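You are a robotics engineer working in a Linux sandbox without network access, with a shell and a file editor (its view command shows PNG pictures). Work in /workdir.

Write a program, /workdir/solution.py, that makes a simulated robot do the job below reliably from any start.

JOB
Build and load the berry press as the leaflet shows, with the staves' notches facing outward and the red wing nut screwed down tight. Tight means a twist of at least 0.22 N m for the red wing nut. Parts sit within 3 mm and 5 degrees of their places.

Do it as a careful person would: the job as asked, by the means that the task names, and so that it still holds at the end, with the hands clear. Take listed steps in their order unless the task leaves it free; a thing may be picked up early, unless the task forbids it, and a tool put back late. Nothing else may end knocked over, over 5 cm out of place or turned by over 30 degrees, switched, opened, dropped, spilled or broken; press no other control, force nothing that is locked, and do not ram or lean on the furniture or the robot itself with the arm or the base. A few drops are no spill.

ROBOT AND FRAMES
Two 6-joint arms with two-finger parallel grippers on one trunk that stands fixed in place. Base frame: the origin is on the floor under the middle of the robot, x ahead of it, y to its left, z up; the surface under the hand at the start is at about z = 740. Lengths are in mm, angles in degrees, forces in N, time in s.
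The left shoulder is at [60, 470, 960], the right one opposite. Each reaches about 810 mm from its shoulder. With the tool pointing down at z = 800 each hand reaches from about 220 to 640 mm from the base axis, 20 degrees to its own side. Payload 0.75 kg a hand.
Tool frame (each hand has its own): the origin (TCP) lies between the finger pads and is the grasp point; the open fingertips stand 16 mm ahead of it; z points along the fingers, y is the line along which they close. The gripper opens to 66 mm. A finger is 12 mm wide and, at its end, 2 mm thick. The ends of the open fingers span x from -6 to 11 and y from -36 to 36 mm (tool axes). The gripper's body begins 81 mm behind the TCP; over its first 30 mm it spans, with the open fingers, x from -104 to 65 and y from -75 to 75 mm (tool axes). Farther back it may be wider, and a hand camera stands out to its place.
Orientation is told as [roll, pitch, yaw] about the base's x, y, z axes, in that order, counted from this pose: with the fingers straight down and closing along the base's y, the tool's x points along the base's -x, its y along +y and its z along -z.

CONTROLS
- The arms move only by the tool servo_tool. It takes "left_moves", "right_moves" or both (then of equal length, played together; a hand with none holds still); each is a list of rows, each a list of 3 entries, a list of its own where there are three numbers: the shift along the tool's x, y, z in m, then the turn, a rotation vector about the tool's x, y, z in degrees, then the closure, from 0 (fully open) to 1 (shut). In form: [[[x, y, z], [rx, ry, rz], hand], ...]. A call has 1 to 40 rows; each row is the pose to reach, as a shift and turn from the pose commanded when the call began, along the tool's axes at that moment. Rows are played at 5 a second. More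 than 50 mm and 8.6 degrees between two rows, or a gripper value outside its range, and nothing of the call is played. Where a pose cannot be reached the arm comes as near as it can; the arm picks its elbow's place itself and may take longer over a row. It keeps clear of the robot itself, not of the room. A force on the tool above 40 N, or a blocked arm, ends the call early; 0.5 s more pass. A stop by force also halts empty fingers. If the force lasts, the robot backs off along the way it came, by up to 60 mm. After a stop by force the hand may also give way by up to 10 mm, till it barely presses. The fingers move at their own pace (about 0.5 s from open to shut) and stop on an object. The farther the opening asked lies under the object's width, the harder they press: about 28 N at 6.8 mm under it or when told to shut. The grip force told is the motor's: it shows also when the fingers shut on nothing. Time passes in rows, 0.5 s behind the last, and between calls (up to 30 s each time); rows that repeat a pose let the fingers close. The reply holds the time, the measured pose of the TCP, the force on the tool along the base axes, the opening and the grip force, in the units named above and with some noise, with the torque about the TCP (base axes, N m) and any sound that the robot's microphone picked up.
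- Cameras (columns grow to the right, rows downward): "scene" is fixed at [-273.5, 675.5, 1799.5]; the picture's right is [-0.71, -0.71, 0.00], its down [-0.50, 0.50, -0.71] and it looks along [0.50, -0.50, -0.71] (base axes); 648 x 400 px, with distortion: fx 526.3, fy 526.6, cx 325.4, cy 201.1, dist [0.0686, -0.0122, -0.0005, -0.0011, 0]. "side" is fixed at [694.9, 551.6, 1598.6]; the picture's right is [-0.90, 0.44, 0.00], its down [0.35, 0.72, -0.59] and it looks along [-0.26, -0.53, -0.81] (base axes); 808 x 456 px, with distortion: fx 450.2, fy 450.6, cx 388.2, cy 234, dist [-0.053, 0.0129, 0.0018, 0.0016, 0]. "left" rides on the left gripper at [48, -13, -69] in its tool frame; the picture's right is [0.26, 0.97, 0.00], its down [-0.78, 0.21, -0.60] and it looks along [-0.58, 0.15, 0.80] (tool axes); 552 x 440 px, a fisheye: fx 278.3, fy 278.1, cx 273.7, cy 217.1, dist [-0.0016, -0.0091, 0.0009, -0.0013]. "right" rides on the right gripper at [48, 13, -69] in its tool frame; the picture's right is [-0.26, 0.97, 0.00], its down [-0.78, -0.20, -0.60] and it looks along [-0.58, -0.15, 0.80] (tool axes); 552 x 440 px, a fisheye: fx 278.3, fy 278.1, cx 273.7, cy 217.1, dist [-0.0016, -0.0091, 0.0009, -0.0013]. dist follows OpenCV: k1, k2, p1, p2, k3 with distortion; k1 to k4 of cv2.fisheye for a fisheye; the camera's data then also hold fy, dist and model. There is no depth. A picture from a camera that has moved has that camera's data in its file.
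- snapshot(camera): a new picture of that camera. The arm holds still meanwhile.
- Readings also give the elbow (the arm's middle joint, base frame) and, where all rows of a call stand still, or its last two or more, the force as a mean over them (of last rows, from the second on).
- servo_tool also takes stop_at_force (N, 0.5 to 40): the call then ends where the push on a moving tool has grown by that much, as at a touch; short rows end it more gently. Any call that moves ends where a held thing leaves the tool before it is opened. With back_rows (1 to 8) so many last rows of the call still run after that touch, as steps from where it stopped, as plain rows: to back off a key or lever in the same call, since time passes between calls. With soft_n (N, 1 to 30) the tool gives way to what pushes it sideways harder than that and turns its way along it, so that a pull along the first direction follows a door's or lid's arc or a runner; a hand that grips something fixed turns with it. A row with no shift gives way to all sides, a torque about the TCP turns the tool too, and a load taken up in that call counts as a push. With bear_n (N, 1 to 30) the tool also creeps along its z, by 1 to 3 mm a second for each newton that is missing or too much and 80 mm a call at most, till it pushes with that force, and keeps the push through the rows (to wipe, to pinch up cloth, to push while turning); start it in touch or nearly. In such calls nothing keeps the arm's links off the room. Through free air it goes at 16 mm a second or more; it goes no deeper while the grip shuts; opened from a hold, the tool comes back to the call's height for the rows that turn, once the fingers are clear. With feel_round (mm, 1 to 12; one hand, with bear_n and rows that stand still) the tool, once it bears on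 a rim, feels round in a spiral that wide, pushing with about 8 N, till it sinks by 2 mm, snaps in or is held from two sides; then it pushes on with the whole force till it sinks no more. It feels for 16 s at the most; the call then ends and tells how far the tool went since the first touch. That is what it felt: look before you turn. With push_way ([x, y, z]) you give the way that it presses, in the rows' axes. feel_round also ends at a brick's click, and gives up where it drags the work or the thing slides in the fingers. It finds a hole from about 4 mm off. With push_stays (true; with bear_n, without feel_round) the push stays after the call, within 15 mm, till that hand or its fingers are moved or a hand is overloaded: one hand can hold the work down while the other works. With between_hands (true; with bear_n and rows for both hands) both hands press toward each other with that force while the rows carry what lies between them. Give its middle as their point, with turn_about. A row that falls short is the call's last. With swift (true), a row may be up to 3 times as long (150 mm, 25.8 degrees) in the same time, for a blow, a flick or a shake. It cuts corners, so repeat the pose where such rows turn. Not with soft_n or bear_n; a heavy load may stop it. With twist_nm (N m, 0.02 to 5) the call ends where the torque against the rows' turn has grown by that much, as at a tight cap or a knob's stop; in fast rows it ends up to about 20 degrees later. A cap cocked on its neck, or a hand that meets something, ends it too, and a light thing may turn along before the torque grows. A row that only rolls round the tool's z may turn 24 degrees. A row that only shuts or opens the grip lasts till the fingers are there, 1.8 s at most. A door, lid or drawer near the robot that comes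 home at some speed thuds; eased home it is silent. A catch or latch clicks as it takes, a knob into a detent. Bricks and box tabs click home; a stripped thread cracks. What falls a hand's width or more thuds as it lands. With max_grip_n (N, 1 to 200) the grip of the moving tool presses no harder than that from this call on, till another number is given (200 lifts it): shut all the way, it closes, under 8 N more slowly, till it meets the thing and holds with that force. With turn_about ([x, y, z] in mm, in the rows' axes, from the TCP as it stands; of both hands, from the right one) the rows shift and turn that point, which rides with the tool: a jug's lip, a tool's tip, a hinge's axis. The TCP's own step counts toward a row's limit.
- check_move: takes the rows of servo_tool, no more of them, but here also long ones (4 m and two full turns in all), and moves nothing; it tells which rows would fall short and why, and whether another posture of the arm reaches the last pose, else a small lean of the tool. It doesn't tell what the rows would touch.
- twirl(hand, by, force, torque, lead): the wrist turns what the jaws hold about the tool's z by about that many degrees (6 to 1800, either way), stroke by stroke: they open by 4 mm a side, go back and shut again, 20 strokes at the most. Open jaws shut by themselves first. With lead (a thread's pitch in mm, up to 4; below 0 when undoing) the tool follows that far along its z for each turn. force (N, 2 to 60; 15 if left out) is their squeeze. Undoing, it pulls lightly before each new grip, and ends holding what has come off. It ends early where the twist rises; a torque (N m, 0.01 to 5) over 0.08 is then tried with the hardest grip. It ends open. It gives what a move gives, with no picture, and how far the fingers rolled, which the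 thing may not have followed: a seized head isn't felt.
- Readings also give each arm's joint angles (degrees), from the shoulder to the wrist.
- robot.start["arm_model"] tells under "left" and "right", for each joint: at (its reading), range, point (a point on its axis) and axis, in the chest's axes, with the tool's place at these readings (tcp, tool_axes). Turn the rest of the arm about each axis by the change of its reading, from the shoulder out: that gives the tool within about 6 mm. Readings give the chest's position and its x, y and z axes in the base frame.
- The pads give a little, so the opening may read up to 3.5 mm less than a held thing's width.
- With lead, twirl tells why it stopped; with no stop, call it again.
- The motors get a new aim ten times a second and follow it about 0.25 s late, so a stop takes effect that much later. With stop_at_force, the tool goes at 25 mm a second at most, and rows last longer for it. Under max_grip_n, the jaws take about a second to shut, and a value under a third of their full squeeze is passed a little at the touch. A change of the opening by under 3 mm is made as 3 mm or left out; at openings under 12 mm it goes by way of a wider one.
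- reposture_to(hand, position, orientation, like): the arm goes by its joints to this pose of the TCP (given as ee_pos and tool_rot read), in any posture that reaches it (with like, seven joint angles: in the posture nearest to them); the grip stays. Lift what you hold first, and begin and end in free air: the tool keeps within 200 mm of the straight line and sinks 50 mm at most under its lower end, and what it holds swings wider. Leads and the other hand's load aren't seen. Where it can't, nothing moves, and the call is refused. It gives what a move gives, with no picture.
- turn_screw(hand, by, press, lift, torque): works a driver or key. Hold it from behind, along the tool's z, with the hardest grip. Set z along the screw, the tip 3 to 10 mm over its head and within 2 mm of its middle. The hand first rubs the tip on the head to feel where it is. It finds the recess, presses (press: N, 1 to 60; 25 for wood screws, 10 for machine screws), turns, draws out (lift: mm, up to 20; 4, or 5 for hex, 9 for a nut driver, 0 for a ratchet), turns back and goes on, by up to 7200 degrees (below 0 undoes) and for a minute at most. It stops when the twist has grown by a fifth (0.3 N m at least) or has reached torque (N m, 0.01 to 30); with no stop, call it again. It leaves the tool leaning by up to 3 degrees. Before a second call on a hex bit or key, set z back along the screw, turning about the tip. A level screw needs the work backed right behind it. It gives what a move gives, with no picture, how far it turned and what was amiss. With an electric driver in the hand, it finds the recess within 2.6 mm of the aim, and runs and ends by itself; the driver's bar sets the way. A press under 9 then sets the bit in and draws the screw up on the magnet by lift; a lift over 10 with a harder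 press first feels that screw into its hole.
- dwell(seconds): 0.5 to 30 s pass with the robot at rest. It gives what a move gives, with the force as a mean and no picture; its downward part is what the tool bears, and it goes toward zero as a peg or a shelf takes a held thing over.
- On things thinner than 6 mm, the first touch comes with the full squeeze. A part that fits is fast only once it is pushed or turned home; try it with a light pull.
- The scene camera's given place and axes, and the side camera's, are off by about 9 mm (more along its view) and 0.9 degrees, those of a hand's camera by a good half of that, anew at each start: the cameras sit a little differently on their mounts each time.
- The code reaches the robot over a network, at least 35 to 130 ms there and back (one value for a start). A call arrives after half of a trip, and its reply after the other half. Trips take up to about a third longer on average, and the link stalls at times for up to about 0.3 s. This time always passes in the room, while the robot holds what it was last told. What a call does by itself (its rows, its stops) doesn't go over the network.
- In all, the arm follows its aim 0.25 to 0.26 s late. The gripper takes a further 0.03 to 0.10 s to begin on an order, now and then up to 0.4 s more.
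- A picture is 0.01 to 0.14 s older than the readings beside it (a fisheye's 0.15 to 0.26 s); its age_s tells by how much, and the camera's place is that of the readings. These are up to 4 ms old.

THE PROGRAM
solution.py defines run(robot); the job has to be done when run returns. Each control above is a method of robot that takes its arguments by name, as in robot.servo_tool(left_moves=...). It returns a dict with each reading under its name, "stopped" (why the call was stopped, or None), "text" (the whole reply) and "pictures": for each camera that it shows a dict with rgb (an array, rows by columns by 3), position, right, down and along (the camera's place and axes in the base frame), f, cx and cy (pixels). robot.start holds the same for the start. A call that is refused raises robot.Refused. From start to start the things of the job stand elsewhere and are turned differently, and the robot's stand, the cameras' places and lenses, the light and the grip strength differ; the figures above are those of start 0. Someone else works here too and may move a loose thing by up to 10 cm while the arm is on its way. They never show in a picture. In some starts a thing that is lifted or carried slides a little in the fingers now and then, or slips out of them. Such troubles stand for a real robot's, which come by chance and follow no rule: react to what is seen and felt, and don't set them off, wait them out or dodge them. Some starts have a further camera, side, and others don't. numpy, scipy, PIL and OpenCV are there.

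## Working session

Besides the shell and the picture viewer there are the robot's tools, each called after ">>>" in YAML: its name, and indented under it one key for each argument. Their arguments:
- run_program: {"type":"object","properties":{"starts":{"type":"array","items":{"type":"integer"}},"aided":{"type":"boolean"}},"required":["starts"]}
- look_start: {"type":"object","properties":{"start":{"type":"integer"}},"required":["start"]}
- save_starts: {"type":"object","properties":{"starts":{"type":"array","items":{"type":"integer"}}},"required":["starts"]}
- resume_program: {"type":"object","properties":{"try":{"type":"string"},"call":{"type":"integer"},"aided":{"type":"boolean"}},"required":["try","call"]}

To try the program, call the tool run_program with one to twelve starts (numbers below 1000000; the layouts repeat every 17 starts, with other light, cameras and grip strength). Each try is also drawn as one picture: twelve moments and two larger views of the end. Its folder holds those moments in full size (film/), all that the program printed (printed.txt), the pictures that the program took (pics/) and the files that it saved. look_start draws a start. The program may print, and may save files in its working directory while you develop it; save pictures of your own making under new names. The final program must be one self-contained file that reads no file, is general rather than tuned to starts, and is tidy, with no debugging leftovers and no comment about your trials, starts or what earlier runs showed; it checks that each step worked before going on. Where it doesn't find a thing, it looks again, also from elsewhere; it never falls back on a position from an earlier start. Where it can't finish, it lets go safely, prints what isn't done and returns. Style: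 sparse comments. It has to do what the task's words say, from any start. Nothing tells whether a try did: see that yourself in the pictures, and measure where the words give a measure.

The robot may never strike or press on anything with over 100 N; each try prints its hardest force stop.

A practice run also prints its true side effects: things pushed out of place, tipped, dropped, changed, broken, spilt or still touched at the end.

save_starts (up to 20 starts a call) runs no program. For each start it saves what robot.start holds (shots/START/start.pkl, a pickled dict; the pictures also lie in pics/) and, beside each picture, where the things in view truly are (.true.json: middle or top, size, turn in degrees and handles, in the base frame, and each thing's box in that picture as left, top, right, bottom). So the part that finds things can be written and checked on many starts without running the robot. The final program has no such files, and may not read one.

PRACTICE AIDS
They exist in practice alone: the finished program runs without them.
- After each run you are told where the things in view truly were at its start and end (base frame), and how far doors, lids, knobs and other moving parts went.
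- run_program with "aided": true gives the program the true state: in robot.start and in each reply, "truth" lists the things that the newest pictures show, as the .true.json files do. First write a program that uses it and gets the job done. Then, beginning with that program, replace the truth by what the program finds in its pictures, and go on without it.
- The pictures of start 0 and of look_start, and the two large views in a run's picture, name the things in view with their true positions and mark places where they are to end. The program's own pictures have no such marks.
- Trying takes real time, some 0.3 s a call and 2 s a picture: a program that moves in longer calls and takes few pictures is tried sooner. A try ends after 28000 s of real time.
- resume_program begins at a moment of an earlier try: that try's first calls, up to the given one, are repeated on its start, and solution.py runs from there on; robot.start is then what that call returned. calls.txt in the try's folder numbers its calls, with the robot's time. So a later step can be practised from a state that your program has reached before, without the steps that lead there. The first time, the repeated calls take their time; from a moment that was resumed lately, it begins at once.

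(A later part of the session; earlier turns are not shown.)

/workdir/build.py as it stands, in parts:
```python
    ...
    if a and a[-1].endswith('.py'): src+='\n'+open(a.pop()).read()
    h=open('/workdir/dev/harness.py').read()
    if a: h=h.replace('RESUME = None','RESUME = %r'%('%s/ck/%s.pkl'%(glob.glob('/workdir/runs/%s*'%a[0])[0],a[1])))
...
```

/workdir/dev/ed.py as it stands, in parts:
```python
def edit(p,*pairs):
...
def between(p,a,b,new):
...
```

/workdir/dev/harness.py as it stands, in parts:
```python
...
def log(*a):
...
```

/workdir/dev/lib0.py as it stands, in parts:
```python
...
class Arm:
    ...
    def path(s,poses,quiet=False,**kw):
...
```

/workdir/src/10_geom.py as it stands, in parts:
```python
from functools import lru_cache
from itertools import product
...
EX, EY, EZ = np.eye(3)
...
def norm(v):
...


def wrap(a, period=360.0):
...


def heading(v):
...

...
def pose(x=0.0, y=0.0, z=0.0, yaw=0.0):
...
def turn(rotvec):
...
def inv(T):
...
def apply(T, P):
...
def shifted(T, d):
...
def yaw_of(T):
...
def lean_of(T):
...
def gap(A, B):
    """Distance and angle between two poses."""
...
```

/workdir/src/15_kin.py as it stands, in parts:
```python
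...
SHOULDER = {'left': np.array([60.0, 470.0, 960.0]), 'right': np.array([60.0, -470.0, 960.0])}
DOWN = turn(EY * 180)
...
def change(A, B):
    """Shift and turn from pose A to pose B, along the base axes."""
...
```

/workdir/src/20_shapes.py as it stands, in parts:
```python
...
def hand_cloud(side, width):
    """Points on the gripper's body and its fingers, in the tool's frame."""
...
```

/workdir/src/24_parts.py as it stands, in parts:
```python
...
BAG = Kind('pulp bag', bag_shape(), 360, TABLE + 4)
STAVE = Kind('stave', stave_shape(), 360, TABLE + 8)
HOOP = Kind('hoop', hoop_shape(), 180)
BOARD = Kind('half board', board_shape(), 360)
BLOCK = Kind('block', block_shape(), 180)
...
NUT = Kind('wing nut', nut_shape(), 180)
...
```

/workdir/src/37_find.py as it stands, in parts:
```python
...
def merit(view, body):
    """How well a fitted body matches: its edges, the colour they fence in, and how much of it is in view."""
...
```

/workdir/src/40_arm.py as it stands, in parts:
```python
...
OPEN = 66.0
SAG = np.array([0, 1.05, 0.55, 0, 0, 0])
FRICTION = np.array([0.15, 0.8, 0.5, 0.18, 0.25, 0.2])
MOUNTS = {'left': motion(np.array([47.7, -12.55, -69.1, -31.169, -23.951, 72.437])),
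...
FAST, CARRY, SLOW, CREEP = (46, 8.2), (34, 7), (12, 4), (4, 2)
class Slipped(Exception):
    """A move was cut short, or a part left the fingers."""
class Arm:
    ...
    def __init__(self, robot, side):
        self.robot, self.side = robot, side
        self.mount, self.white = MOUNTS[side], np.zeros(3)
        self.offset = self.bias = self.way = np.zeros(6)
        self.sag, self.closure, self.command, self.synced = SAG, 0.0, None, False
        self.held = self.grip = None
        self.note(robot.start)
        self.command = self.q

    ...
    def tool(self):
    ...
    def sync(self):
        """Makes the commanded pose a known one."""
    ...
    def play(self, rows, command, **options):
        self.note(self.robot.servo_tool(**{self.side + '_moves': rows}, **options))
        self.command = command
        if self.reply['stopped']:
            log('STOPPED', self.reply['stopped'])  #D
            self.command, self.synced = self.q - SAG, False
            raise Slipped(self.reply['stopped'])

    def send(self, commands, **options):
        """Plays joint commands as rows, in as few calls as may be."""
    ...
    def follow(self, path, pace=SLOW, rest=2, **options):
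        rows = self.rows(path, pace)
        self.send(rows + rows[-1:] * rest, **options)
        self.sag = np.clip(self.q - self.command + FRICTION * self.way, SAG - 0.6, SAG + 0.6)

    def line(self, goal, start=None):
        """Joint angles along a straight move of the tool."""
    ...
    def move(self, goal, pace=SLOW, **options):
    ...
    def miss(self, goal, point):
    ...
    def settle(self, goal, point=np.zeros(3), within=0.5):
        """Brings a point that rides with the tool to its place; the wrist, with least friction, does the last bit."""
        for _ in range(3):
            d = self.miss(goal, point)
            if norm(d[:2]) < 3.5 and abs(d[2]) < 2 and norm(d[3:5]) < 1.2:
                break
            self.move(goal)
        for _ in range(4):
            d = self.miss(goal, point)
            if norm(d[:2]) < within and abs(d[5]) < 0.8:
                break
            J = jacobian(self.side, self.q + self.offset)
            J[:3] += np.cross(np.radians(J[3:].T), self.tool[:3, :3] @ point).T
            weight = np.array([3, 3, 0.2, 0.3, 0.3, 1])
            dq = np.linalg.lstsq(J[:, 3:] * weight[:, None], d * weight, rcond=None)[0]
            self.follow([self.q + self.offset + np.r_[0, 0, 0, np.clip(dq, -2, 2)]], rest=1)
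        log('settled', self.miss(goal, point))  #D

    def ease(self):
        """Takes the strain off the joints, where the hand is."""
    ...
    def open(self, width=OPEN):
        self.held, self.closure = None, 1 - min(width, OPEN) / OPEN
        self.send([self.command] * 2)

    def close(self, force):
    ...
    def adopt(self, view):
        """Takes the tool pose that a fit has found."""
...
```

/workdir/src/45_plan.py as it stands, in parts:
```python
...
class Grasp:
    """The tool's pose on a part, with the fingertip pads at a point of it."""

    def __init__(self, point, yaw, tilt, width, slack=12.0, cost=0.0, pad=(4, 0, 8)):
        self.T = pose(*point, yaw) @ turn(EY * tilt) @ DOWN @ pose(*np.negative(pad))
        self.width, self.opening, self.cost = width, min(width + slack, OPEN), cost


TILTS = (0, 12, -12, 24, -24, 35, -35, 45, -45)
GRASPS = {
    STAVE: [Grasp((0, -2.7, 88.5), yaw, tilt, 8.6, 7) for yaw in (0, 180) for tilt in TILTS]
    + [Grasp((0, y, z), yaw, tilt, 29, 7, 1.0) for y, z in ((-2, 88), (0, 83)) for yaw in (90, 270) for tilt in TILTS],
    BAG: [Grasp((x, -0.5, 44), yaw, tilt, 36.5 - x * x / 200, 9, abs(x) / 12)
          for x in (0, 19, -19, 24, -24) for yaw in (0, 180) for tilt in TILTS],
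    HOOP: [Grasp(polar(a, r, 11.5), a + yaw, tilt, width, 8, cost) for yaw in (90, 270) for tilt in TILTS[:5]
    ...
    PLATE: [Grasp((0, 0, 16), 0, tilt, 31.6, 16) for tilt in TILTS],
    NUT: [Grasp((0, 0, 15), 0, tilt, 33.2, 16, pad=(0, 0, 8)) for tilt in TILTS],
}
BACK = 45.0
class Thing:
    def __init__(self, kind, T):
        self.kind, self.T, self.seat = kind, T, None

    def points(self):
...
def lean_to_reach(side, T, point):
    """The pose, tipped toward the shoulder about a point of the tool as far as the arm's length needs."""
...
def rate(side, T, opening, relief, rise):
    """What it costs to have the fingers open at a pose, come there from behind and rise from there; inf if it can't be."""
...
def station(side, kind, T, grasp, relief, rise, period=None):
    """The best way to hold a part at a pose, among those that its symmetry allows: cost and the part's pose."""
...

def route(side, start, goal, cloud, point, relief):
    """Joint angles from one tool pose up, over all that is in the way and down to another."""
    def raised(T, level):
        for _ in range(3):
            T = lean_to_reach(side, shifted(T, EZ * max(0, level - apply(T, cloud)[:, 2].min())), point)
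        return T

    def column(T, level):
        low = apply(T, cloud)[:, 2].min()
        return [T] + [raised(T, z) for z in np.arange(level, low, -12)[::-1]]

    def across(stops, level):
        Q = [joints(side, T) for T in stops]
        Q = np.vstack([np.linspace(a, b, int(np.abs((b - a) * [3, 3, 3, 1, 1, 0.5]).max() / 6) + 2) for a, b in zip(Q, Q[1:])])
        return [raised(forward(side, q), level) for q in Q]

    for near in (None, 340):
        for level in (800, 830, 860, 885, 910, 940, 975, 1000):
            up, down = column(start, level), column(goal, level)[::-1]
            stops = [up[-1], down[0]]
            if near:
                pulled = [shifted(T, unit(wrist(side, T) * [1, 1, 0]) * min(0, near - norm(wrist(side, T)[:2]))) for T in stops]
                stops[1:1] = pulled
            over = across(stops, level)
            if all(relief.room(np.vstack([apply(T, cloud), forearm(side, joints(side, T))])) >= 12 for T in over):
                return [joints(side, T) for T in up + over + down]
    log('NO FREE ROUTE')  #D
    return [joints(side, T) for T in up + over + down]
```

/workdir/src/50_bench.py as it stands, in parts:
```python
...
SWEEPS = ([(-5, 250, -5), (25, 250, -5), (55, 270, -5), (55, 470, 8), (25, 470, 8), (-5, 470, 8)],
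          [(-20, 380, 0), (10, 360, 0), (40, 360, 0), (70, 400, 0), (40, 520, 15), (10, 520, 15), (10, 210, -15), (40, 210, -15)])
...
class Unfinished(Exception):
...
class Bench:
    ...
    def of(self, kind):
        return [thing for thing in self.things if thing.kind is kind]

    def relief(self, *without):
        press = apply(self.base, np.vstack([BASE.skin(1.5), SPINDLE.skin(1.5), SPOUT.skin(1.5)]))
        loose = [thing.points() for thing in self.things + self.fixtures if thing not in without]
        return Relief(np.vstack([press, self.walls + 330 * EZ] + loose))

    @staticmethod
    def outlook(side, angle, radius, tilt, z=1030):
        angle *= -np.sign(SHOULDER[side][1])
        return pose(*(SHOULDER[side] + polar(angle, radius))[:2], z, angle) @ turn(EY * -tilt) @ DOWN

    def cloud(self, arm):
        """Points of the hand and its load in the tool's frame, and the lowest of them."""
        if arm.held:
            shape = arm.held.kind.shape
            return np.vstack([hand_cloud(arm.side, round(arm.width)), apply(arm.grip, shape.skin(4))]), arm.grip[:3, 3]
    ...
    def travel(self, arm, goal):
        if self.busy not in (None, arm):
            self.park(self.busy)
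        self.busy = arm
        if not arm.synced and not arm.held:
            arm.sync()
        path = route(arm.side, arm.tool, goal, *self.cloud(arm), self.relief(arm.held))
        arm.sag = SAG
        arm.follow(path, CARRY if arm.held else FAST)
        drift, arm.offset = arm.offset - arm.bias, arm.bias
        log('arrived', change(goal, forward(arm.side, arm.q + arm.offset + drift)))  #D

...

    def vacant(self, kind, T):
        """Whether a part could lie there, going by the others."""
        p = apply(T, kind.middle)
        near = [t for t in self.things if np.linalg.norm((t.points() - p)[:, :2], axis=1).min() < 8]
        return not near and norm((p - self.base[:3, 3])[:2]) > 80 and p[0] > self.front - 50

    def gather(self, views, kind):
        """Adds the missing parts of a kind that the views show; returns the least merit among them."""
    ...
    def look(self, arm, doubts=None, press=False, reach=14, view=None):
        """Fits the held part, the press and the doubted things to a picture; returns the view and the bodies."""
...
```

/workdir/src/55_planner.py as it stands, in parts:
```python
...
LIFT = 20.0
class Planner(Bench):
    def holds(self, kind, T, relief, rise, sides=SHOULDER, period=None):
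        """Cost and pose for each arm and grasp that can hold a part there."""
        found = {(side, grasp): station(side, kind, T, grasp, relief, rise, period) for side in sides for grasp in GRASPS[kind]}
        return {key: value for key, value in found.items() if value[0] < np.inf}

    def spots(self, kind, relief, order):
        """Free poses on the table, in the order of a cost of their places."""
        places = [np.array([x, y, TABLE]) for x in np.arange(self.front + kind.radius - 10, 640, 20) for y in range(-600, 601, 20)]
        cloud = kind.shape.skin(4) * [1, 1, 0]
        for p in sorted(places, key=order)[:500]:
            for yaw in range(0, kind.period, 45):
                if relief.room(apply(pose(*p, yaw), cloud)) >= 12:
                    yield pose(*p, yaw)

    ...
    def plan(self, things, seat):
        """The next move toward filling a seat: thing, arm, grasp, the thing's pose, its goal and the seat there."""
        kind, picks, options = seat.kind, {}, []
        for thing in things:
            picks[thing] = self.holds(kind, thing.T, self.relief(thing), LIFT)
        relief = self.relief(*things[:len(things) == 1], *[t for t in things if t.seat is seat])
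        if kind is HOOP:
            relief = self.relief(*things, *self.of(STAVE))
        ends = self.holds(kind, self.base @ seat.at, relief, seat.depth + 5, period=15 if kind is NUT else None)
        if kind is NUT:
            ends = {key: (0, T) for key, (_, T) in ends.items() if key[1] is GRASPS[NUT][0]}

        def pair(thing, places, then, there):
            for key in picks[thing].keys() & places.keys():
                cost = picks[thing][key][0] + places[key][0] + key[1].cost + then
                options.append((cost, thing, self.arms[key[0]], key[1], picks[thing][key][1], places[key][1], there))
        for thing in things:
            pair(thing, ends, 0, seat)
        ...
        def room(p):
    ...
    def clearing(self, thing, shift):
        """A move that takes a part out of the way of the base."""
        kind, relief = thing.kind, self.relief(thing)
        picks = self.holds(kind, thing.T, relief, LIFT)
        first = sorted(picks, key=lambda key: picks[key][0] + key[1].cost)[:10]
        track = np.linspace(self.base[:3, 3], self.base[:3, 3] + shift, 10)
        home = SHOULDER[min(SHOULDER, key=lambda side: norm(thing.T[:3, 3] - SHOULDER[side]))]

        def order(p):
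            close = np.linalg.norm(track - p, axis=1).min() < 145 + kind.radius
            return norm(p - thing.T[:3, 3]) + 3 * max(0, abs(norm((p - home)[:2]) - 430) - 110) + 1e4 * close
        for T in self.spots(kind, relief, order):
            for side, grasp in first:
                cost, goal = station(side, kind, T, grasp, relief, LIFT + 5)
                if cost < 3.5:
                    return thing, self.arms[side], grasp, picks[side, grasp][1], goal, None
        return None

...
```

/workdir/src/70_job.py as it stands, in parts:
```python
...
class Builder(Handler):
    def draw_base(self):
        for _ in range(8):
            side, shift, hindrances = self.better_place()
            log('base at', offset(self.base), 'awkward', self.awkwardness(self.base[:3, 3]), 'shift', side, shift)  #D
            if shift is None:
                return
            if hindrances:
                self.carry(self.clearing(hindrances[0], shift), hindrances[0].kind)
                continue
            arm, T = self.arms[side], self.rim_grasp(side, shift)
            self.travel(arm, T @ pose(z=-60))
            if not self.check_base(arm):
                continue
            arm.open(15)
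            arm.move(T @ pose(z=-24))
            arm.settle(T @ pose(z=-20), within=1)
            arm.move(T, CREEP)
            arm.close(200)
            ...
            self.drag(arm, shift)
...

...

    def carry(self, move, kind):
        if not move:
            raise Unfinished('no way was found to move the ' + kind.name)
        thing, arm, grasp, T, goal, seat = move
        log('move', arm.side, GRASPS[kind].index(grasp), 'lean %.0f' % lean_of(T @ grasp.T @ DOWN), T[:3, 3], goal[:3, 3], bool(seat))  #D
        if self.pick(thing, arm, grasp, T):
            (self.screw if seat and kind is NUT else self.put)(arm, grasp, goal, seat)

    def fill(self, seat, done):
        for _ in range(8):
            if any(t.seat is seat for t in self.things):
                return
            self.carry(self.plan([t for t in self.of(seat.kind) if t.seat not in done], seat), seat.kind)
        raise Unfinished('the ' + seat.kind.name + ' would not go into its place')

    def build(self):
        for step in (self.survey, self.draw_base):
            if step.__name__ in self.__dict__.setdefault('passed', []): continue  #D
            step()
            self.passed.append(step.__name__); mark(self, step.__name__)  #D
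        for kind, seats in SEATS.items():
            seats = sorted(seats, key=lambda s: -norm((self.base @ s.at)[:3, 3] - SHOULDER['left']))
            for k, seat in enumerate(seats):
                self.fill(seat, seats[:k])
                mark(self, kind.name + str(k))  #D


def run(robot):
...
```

View /workdir/tmp/a.png

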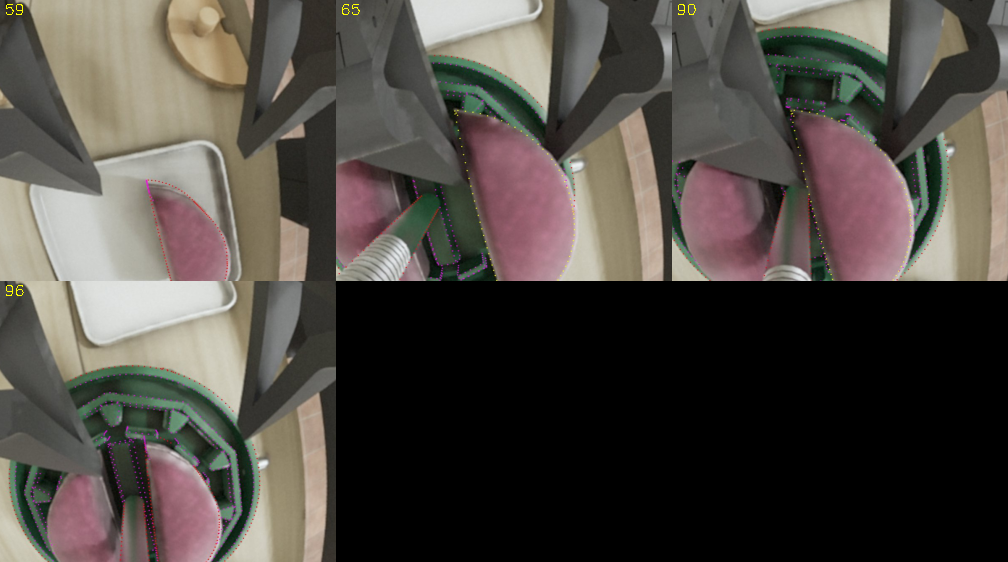

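```bash
cd /workdir/dev && cat > /tmp/e.py <<'E'
import sys; sys.path.insert(0,'/workdir/dev')
from ed import *
edit('src/40_arm.py',
("FRICTION = np.array([0.15, 0.8, 0.5, 0.18, 0.25, 0.2])","FRICTION = np.array([0.12, 0.75, 0.4, 0.15, 0.15, 0.15])"),
("""            self.command, self.synced = self.q - SAG, False
            raise Slipped(self.reply['stopped'])
""","""            why, self.command, self.synced = self.reply['stopped'], self.q - SAG / 2, False
            self.sag, self.way = SAG, np.zeros(6)
            raise Slipped(why)
"""),
("""        self.sag = np.clip(self.q - self.command + FRICTION * self.way, SAG - 0.6, SAG + 0.6)
""","""        sag = np.clip(self.q - self.command + FRICTION * self.way, SAG - 0.6, SAG + 0.6)
        self.sag = self.sag + (sag - self.sag) * [0.5, 1, 1, 0.3, 0.3, 0.3]
"""),
("""            self.follow([self.q + self.offset + np.r_[0, 0, 0, np.clip(dq, -2, 2)]], rest=1)
""","""            self.way = self.way * [0, 0, 0, 1, 1, 1]
            self.follow([self.q + self.offset + np.r_[0, 0, 0, np.clip(dq, -2, 2)]], rest=1)
"""),
("""        self.send([self.command] * 2)
""","""        for _ in range(3):
            try:
                return self.send([self.command] * 3, max_grip_n=200)
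            except Slipped:
                self.sync()
"""))
edit('src/45_plan.py',
("""    STAVE: [Grasp((0, -2.7, 88.5), yaw, tilt, 8.6, 7) for yaw in (0, 180) for tilt in TILTS]""",
 """    STAVE: [Grasp((0, -2.7, 87.5), yaw, tilt, 8.6, 5.5, aside=(0, -1, 0)) for yaw in (0, 180) for tilt in TILTS]"""),
("""    def __init__(self, point, yaw, tilt, width, slack=12.0, cost=0.0, pad=(4, 0, 8)):
        self.T = pose(*point, yaw) @ turn(EY * tilt) @ DOWN @ pose(*np.negative(pad))
""","""    def __init__(self, point, yaw, tilt, width, slack=12.0, cost=0.0, pad=(4, 0, 8), aside=(0, 0, 0)):
        self.T = pose(*point, yaw) @ turn(EY * tilt) @ DOWN @ pose(*np.negative(pad))
        self.entry = pose(*aside) @ self.T
"""),
("""    NUT: [Grasp((0, 0, 15), 0, tilt, 33.2, 16, pad=(0, 0, 8)) for tilt in TILTS],""",
 """    NUT: [Grasp((0, 0, 15), 0, tilt, 33.2, 16) for tilt in TILTS]
    + [Grasp((0, 0, 16), yaw, tilt, 33.2, 16, 1.0) for yaw in (30, -30) for tilt in TILTS[1:7]],"""),
("""        self.kind, self.T, self.seat = kind, T, None
""","""        self.kind, self.T, self.seat, self.amiss = kind, T, None, False
"""),
("""def route(side""","""def skewed(side, kind, T, grasp, relief, rise):
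    \"\"\"The best way to take a loose block askew, so that the closing fingers turn it square.\"\"\"
    poses = [(abs(a) / 8, T @ pose(yaw=a + b)) for a in (15, -15, 28, -28) for b in (0, 180)]
    return min(((extra + rate(side, P @ grasp.T, OPEN, relief, rise), P) for extra, P in poses), key=lambda option: option[0])


def route(side"""))
edit('src/55_planner.py',
("""    def holds(self, kind, T, relief, rise, sides=SHOULDER, period=None):""","""    @staticmethod
    def holds(kind, T, relief, rise, how=station):"""),
("""station(side, kind, T, grasp, relief, rise, period) for side in sides for grasp in GRASPS[kind]}""",
 """how(side, kind, T, grasp, relief, rise) for side in SHOULDER for grasp in GRASPS[kind]}"""),
("""    def spots(self""","""    def takes(self, thing):
        \"\"\"The ways to take a part from where it is.\"\"\"
        relief = self.relief(thing)
        found = self.holds(thing.kind, thing.T, relief, LIFT)
        if thing.kind is BLOCK and not thing.seat and min([cost for cost, _ in found.values()], default=np.inf) > 4:
            askew = self.holds(BLOCK, thing.T, relief, LIFT, skewed)
            found = {key: value for key, value in askew.items() if key[1].width < 30} | found
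        return found

    def spots(self"""),
("""        kind, picks, options = seat.kind, {}, []
        for thing in things:
            picks[thing] = self.holds(kind, thing.T, self.relief(thing), LIFT)
""","""        kind, picks, options = seat.kind, {thing: self.takes(thing) for thing in things}, []
        if kind is STAVE:
            awkward = [t for t in things if picks[t] and min(cost + key[1].cost * 9 for key, (cost, _) in picks[t].items()) > 9]
            things = [t for t in things if t.seat] or awkward or things
"""),
("""        ends = self.holds(kind, self.base @ seat.at, relief, seat.depth + 5, period=15 if kind is NUT else None)
""","""        ends = self.holds(kind, self.base @ seat.at, relief, seat.depth + 5, partial(station, period=15) if kind is NUT else station)
"""),
("""        picks = self.holds(kind, thing.T, relief, LIFT)
        first""","""        picks = self.takes(thing)
        first"""))
edit('src/10_geom.py',("import lru_cache","import lru_cache, partial"))
edit('src/50_bench.py',
("""        if not arm.synced and not arm.held:""","""        if not arm.synced:"""),
("""    def vacant(self""","""    def overlooks(self, p):
        \"\"\"Arms and tool poses from which a point of the table and its surroundings can be seen.\"\"\"
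        side = min(SHOULDER, key=lambda side: norm(p - SHOULDER[side]))
        reach, inward = (p - SHOULDER[side])[:2], -np.sign(SHOULDER[side][1])
        for aslant, short in ((0, 70), (14, 150), (-14, 150), (0, 0)):
            radius = np.clip(norm(reach) - short, 210, 470)
            tilt = np.clip((norm(reach) - short - radius) / 6, -15, 20)
            yield self.arms[side], self.outlook(side, np.clip(inward * heading(reach) + aslant, -30, 70), radius, tilt)

    def find(self, thing):
        \"\"\"Looks for a part that isn't where it was thought to be: first near that place, then all over the table.\"\"\"
        kind, p, views = thing.kind, thing.T[:3, 3], []
        log('LOST', kind.name, p)  #D
        self.things.remove(thing)
        ghost = Thing(kind, thing.T)
        tours = [[place] for place in self.overlooks(p)]
        tours += [[(arm, self.outlook(side, *place)) for place in sweep] for sweep in SWEEPS for side, arm in self.arms.items()]
        for tour in tours:
            self.fixtures.append(ghost)
            for arm, goal in tour:
                self.travel(arm, goal)
                views.append(arm.view())
            self.fixtures.remove(ghost)
            if self.gather(views[-len(tour):], kind):
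                return
        raise Unfinished('the ' + kind.name + ' was not found again')

    def vacant(self"""))
E
python3 /tmp/e.py && cd .. && cat > src/60_hands.py <<'E'


# ---------------------------------------------------------------- handling

SQUEEZE = {BAG: 18}
GENTLE = (7, 3)


class Handler(Planner):
    rack_known = False

    def roomy(self, arm, T):
        return self.relief().room(apply(T, hand_cloud(arm.side, OPEN))) >= 7.5

    def pick(self, thing, arm, grasp, T):
        """Looks at a part from just behind the grasp and takes it; False if it isn't as expected."""
        kind, twist = thing.kind, inv(thing.T) @ T
        hover = T @ grasp.T @ pose(z=-BACK)
        opening = OPEN if abs(wrap(yaw_of(twist), kind.period)) > 1 else grasp.opening
        wide = OPEN if self.roomy(arm, hover) else opening
        if abs(arm.width - wide) > 4:
            arm.open(wide)
        self.travel(arm, hover)
        if not self.sight(arm, thing) or max(gap(T, thing.T @ twist)) > 9:
            return False
        goal = thing.T @ twist @ grasp.entry
        near = goal @ pose(z=-28)
        arm.closure = 1 - opening / OPEN
        arm.follow(arm.line(goal @ pose(z=-38)) + arm.line(near, goal @ pose(z=-38)))
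        arm.settle(near, within=1.2)
        arm.move(goal, GENTLE)
        arm.settle(goal, within=1.8)
        arm.close(SQUEEZE.get(kind, 200))
        log('gripped', arm.width, grasp.width, arm.squeeze, change(goal, arm.tool))  #D
        if kind is STAVE and 12 < arm.width < 15:
            arm.open(17)
            arm.move(shifted(arm.tool, 5 * EZ), GENTLE)
            arm.close(200)
            log('gripped again', arm.width, change(goal, arm.tool))  #D
        if not -4.5 < arm.width - grasp.width < 3.5:
            self.release(arm, opening)
            return False
        arm.held, arm.grip, arm.girth = thing, inv(grasp.T), arm.width
        rise = thing.seat.depth + 5 if thing.seat else LIFT
        thing.seat, thing.amiss = None, False
        arm.move(shifted(arm.tool, rise * EZ), GENTLE, rest=0)
        return True

    def sight(self, arm, thing):
        """Measures a part's pose from near by; False if it isn't there."""
        kind = thing.kind
        mates = [t for t in self.of(kind) if norm(t.T[:3, 3] - thing.T[:3, 3]) < 110 and bool(t.seat) == bool(thing.seat)]
        doubt = (1.5, 1.5, 1, 2, 2, 3) if thing.seat else (1.5, 1.5, 0, 1, 1, 2) if kind is STAVE else (6, 6, 0, 0, 0, 6)
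        view, bodies = self.look(arm, {t: doubt for t in mates}, bool(thing.seat), 26)
        if kind is STAVE and not self.rack_known:
            self.rack_known = True
            self.flip_staves()
            flipped = self.look(arm, {t: doubt for t in mates}, False, 26, arm.view(view.pic))[1]
            log('rack', [round(sum(b[t].score for t in mates), 1) for b in (bodies, flipped)])  #D
            if sum(flipped[t].score - bodies[t].score for t in mates) > 0:
                return False
            self.flip_staves()
        good = merit(view, bodies[thing])
        log('sight', kind.name, 'score %.2f merit %.2f' % (bodies[thing].score, good), bodies[thing].d, change(arm.tool, view.tool))  #D
        if bodies[thing].score < 0.35 or good < 0.08:
            self.find(thing)
            return False
        arm.adopt(view)
        thing.T = bodies[thing].T
        return True

    def flip_staves(self):
        for thing in self.of(STAVE):
            thing.T = thing.T @ pose(yaw=180)

    def aim(self, arm, goal, seat, reach=6):
        """Looks at the held part and its seat; returns the tool pose that puts the one in the other."""
        doubts = {t: (0.7, 0.7, 0.5, 0.7, 0.7, 1) for t in self.things if t.seat and seat and seat.kind not in (BAG, STAVE)}
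        view, bodies = self.look(arm, doubts, bool(seat), reach)
        log('aim', 'press %.2f' % bodies['press'].score, change(arm.tool, view.tool), view.spread)  #D
        if seat:
            arm.adopt(view)
            arm.bias = 0.8 * arm.bias + 0.2 * arm.offset
        return goal @ inv(arm.grip)

    def align(self, arm, goal, seat, height):
        """Steadies the held part that high over its goal, by eye; returns the tool pose at the goal."""
        for _ in range(3):
            T = goal @ inv(arm.grip)
            arm.settle(lean_to_reach(arm.side, shifted(T, height * EZ), arm.grip[:3, 3]), arm.grip[:3, 3], 0.7 if seat else 3)
            if not seat:
                break
            T = self.aim(arm, goal, seat)
            d = arm.miss(shifted(T, height * EZ), arm.grip[:3, 3])
            log('gate', d)  #D
            if norm(d[:2]) < 1.1 and norm(d[3:]) < 2.2:
                break
        return T

    def present(self, arm, goal, seat):
        """Brings the held part to rest just over the mouth of its seat; returns the tool pose at the goal."""
        depth = seat.depth if seat else 2
        aside = (self.base @ seat.at)[:3, :3] @ seat.aside if seat else np.zeros(3)
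        T = goal @ inv(arm.grip)
        self.travel(arm, lean_to_reach(arm.side, shifted(T, aside + (depth + 16) * EZ), arm.grip[:3, 3]))
        T = self.aim(arm, goal, seat, 16)
        over, gate = (lean_to_reach(arm.side, shifted(T, (depth + h) * EZ), arm.grip[:3, 3]) for h in (14, 4))
        arm.follow(arm.line(over) + arm.line(gate, over), GENTLE)
        return self.align(arm, goal, seat, depth + 4)

    @staticmethod
    def sink(arm, T, height):
        """Lowers the held part straight down to that height over its goal; returns the height it has reached."""
        arm.move(shifted(arm.tool, (arm.miss(T, arm.grip[:3, 3])[2] + height) * EZ), CREEP, rest=1)
        log('sunk to', height, arm.miss(T, arm.grip[:3, 3]), arm.force)  #D
        return -arm.miss(T, arm.grip[:3, 3])[2]

    def lower(self, arm, goal, seat):
        """Takes the held part to its goal; False if it hangs on the way."""
        T, fall = self.present(arm, goal, seat), seat.fall if seat else 0
        if seat and self.sink(arm, T, seat.depth - 10) > seat.depth - 3:
            return False
        if seat and not seat.guides:
            if seat.depth > 20 and self.sink(arm, T, 5) > 12:
                return False
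            T = self.align(arm, goal, seat, 5)
        return any(self.sink(arm, T, fall - 2) < fall + limit for limit in (1.5, 4.5))

    def put(self, arm, grasp, goal, seat):
        thing = arm.held
        for _ in range(5):
            if self.lower(arm, goal, seat):
                break
            arm.sag = SAG
            arm.move(shifted(arm.tool, (arm.miss(goal @ inv(arm.grip), arm.grip[:3, 3])[2] + (seat.depth if seat else 0) + 10) * EZ), GENTLE)
        else:
            raise Unfinished('the ' + thing.kind.name + ' would not go down')
        thing.T, thing.seat = goal, seat
        self.release(arm, grasp.opening + 2)
        if seat:
            self.inspect(arm, thing)

    def release(self, arm, opening):
        arm.ease()
        arm.open(opening)
        hover = arm.tool @ pose(z=-BACK)
        arm.move(hover, (10, 3), rest=0)
        if self.roomy(arm, hover):
            arm.open()

    def inspect(self, arm, thing):
        """Measures how a part sits in its seat, and marks it if it has to be set again."""
        view, bodies = self.look(arm, {thing: (2, 2, 3, 3, 3, 3)}, True, 12)
        arm.adopt(view)
        middle, body = pose(*thing.kind.middle), bodies[thing]
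        d = change(thing.T @ middle, body.T @ middle)
        log('PLACED', thing.kind.name, 'score %.2f merit %.2f' % (body.score, merit(view, body)), d)  #D
        askew = thing.kind in (BAG, HOOP, BOARD, BLOCK) and abs(d[5]) > 3.5
        thing.T, thing.amiss = body.T, askew or d[2] > 4 or (not thing.seat.guides and norm(d[:2]) > 2.3)

    def recover(self, arm, thing):
        """After a move that was cut short: lifts the hand clear, and finds the part again if it has fallen."""
        dropped = arm.held and arm.width < arm.girth / 2
        log('RECOVER', thing.kind.name, 'held' * bool(arm.held), 'dropped' * bool(dropped), arm.tool[:3, 3], arm.width)  #D
        arm.sync()
        if dropped:
            thing.T, arm.held = pose(*(arm.tool @ arm.grip)[:2, 3], thing.kind.level, yaw_of(arm.tool @ arm.grip)), None
        elif not arm.held:
            arm.open(max(arm.width, 14))
        arm.move(lean_to_reach(arm.side, shifted(arm.tool, 30 * EZ), np.zeros(3)), GENTLE)
        if dropped:
            arm.move(lean_to_reach(arm.side, shifted(arm.tool, 40 * EZ), np.zeros(3)))
            arm.open()
            self.find(thing)
E
cat > /tmp/e.py <<'E'
import sys; sys.path.insert(0,'/workdir/dev')
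from ed import *
edit('src/40_arm.py',("self.held = self.grip = None","self.held = self.grip = self.girth = None"))
between('src/70_job.py',"    def carry(self","    def build(self","""    def carry(self, move, kind):
        if not move:
            raise Unfinished('no way was found to move the ' + kind.name)
        thing, arm, grasp, T, goal, seat = move
        log('move', arm.side, GRASPS[kind].index(grasp), 'lean %.0f' % lean_of(T @ grasp.T @ DOWN), T[:3, 3], goal[:3, 3], bool(seat))  #D
        for _ in range(4):
            try:
                if arm.held or self.pick(thing, arm, grasp, T):
                    (self.screw if seat and kind is NUT else self.put)(arm, grasp, goal, seat)
                return
            except Slipped:
                self.recover(arm, thing)
                if not arm.held:
                    return
        raise Unfinished('the way with the ' + kind.name + ' is blocked')

    def fill(self, seat, done):
        tries = 0
        for _ in range(14):
            there = [t for t in self.things if t.seat is seat]
            tries += bool(there)
            if there and (not there[0].amiss or tries > 3):
                return
            self.carry(self.plan(there or [t for t in self.of(seat.kind) if t.seat not in done], seat), seat.kind)
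        raise Unfinished('the ' + seat.kind.name + ' would not go into its place')

""")
edit('src/70_job.py',("            arm.open(15)\n            arm.sag","            arm.open(13)\n            arm.sag"))
E
python3 /tmp/e.py; python3 build.py; cd dev; (python3 plantest.py 1 4 > /tmp/p1 2>&1 &); timeout 560 python3 plantest.py 8 3 2>&1 | tail; sleep 15; cat /tmp/p1 | tail
```

```text
1808 lines
8 ['l30'] awk 105.2>7.0 D 493/737 |p bag l35 l35 |stave l0 l0 l0 l0 l0 l0 l0 l0 l0 l12 |hoop l0 |board r0> l0 r0> l0 |block r35> l0 l45> l0 |plate r12> l0 |g nut r12> l0 26s
3 ['l120'] awk 105.3>1.8 D 507/567 |p bag r12 r35 |stave l12 l0 l0 l0 l12 l12 l24 l24 l35 l45 |hoop l0 |board r24 FAIL |block r12 r45 |plate r12 |g nut r35> l0 15s
1 ['block', 'l170'] awk 106.5>7.0 D 488/692 |p bag r35 r0> l12 |stave l12T> l0 l12T> l0 l12T> l0 l12T> l0 l12T> l0 l0 l0 l0 l0 l0 |hoop l0 |board r12> l24 r35 |block l12 r0> l0 |plate r45 |g nut r0> l0 28s
4 ['l60'] awk 105.5>7.0 D 488/733 |p bag l24 l35 |stave l0 l0 l0 l0 l0 l0 l0 l0 l0 l0 |hoop l0 |board r0> l12 r0> l0 |block r12> l0 r24> l0 |plate r0> l0 |g nut r12> l0 20s
```

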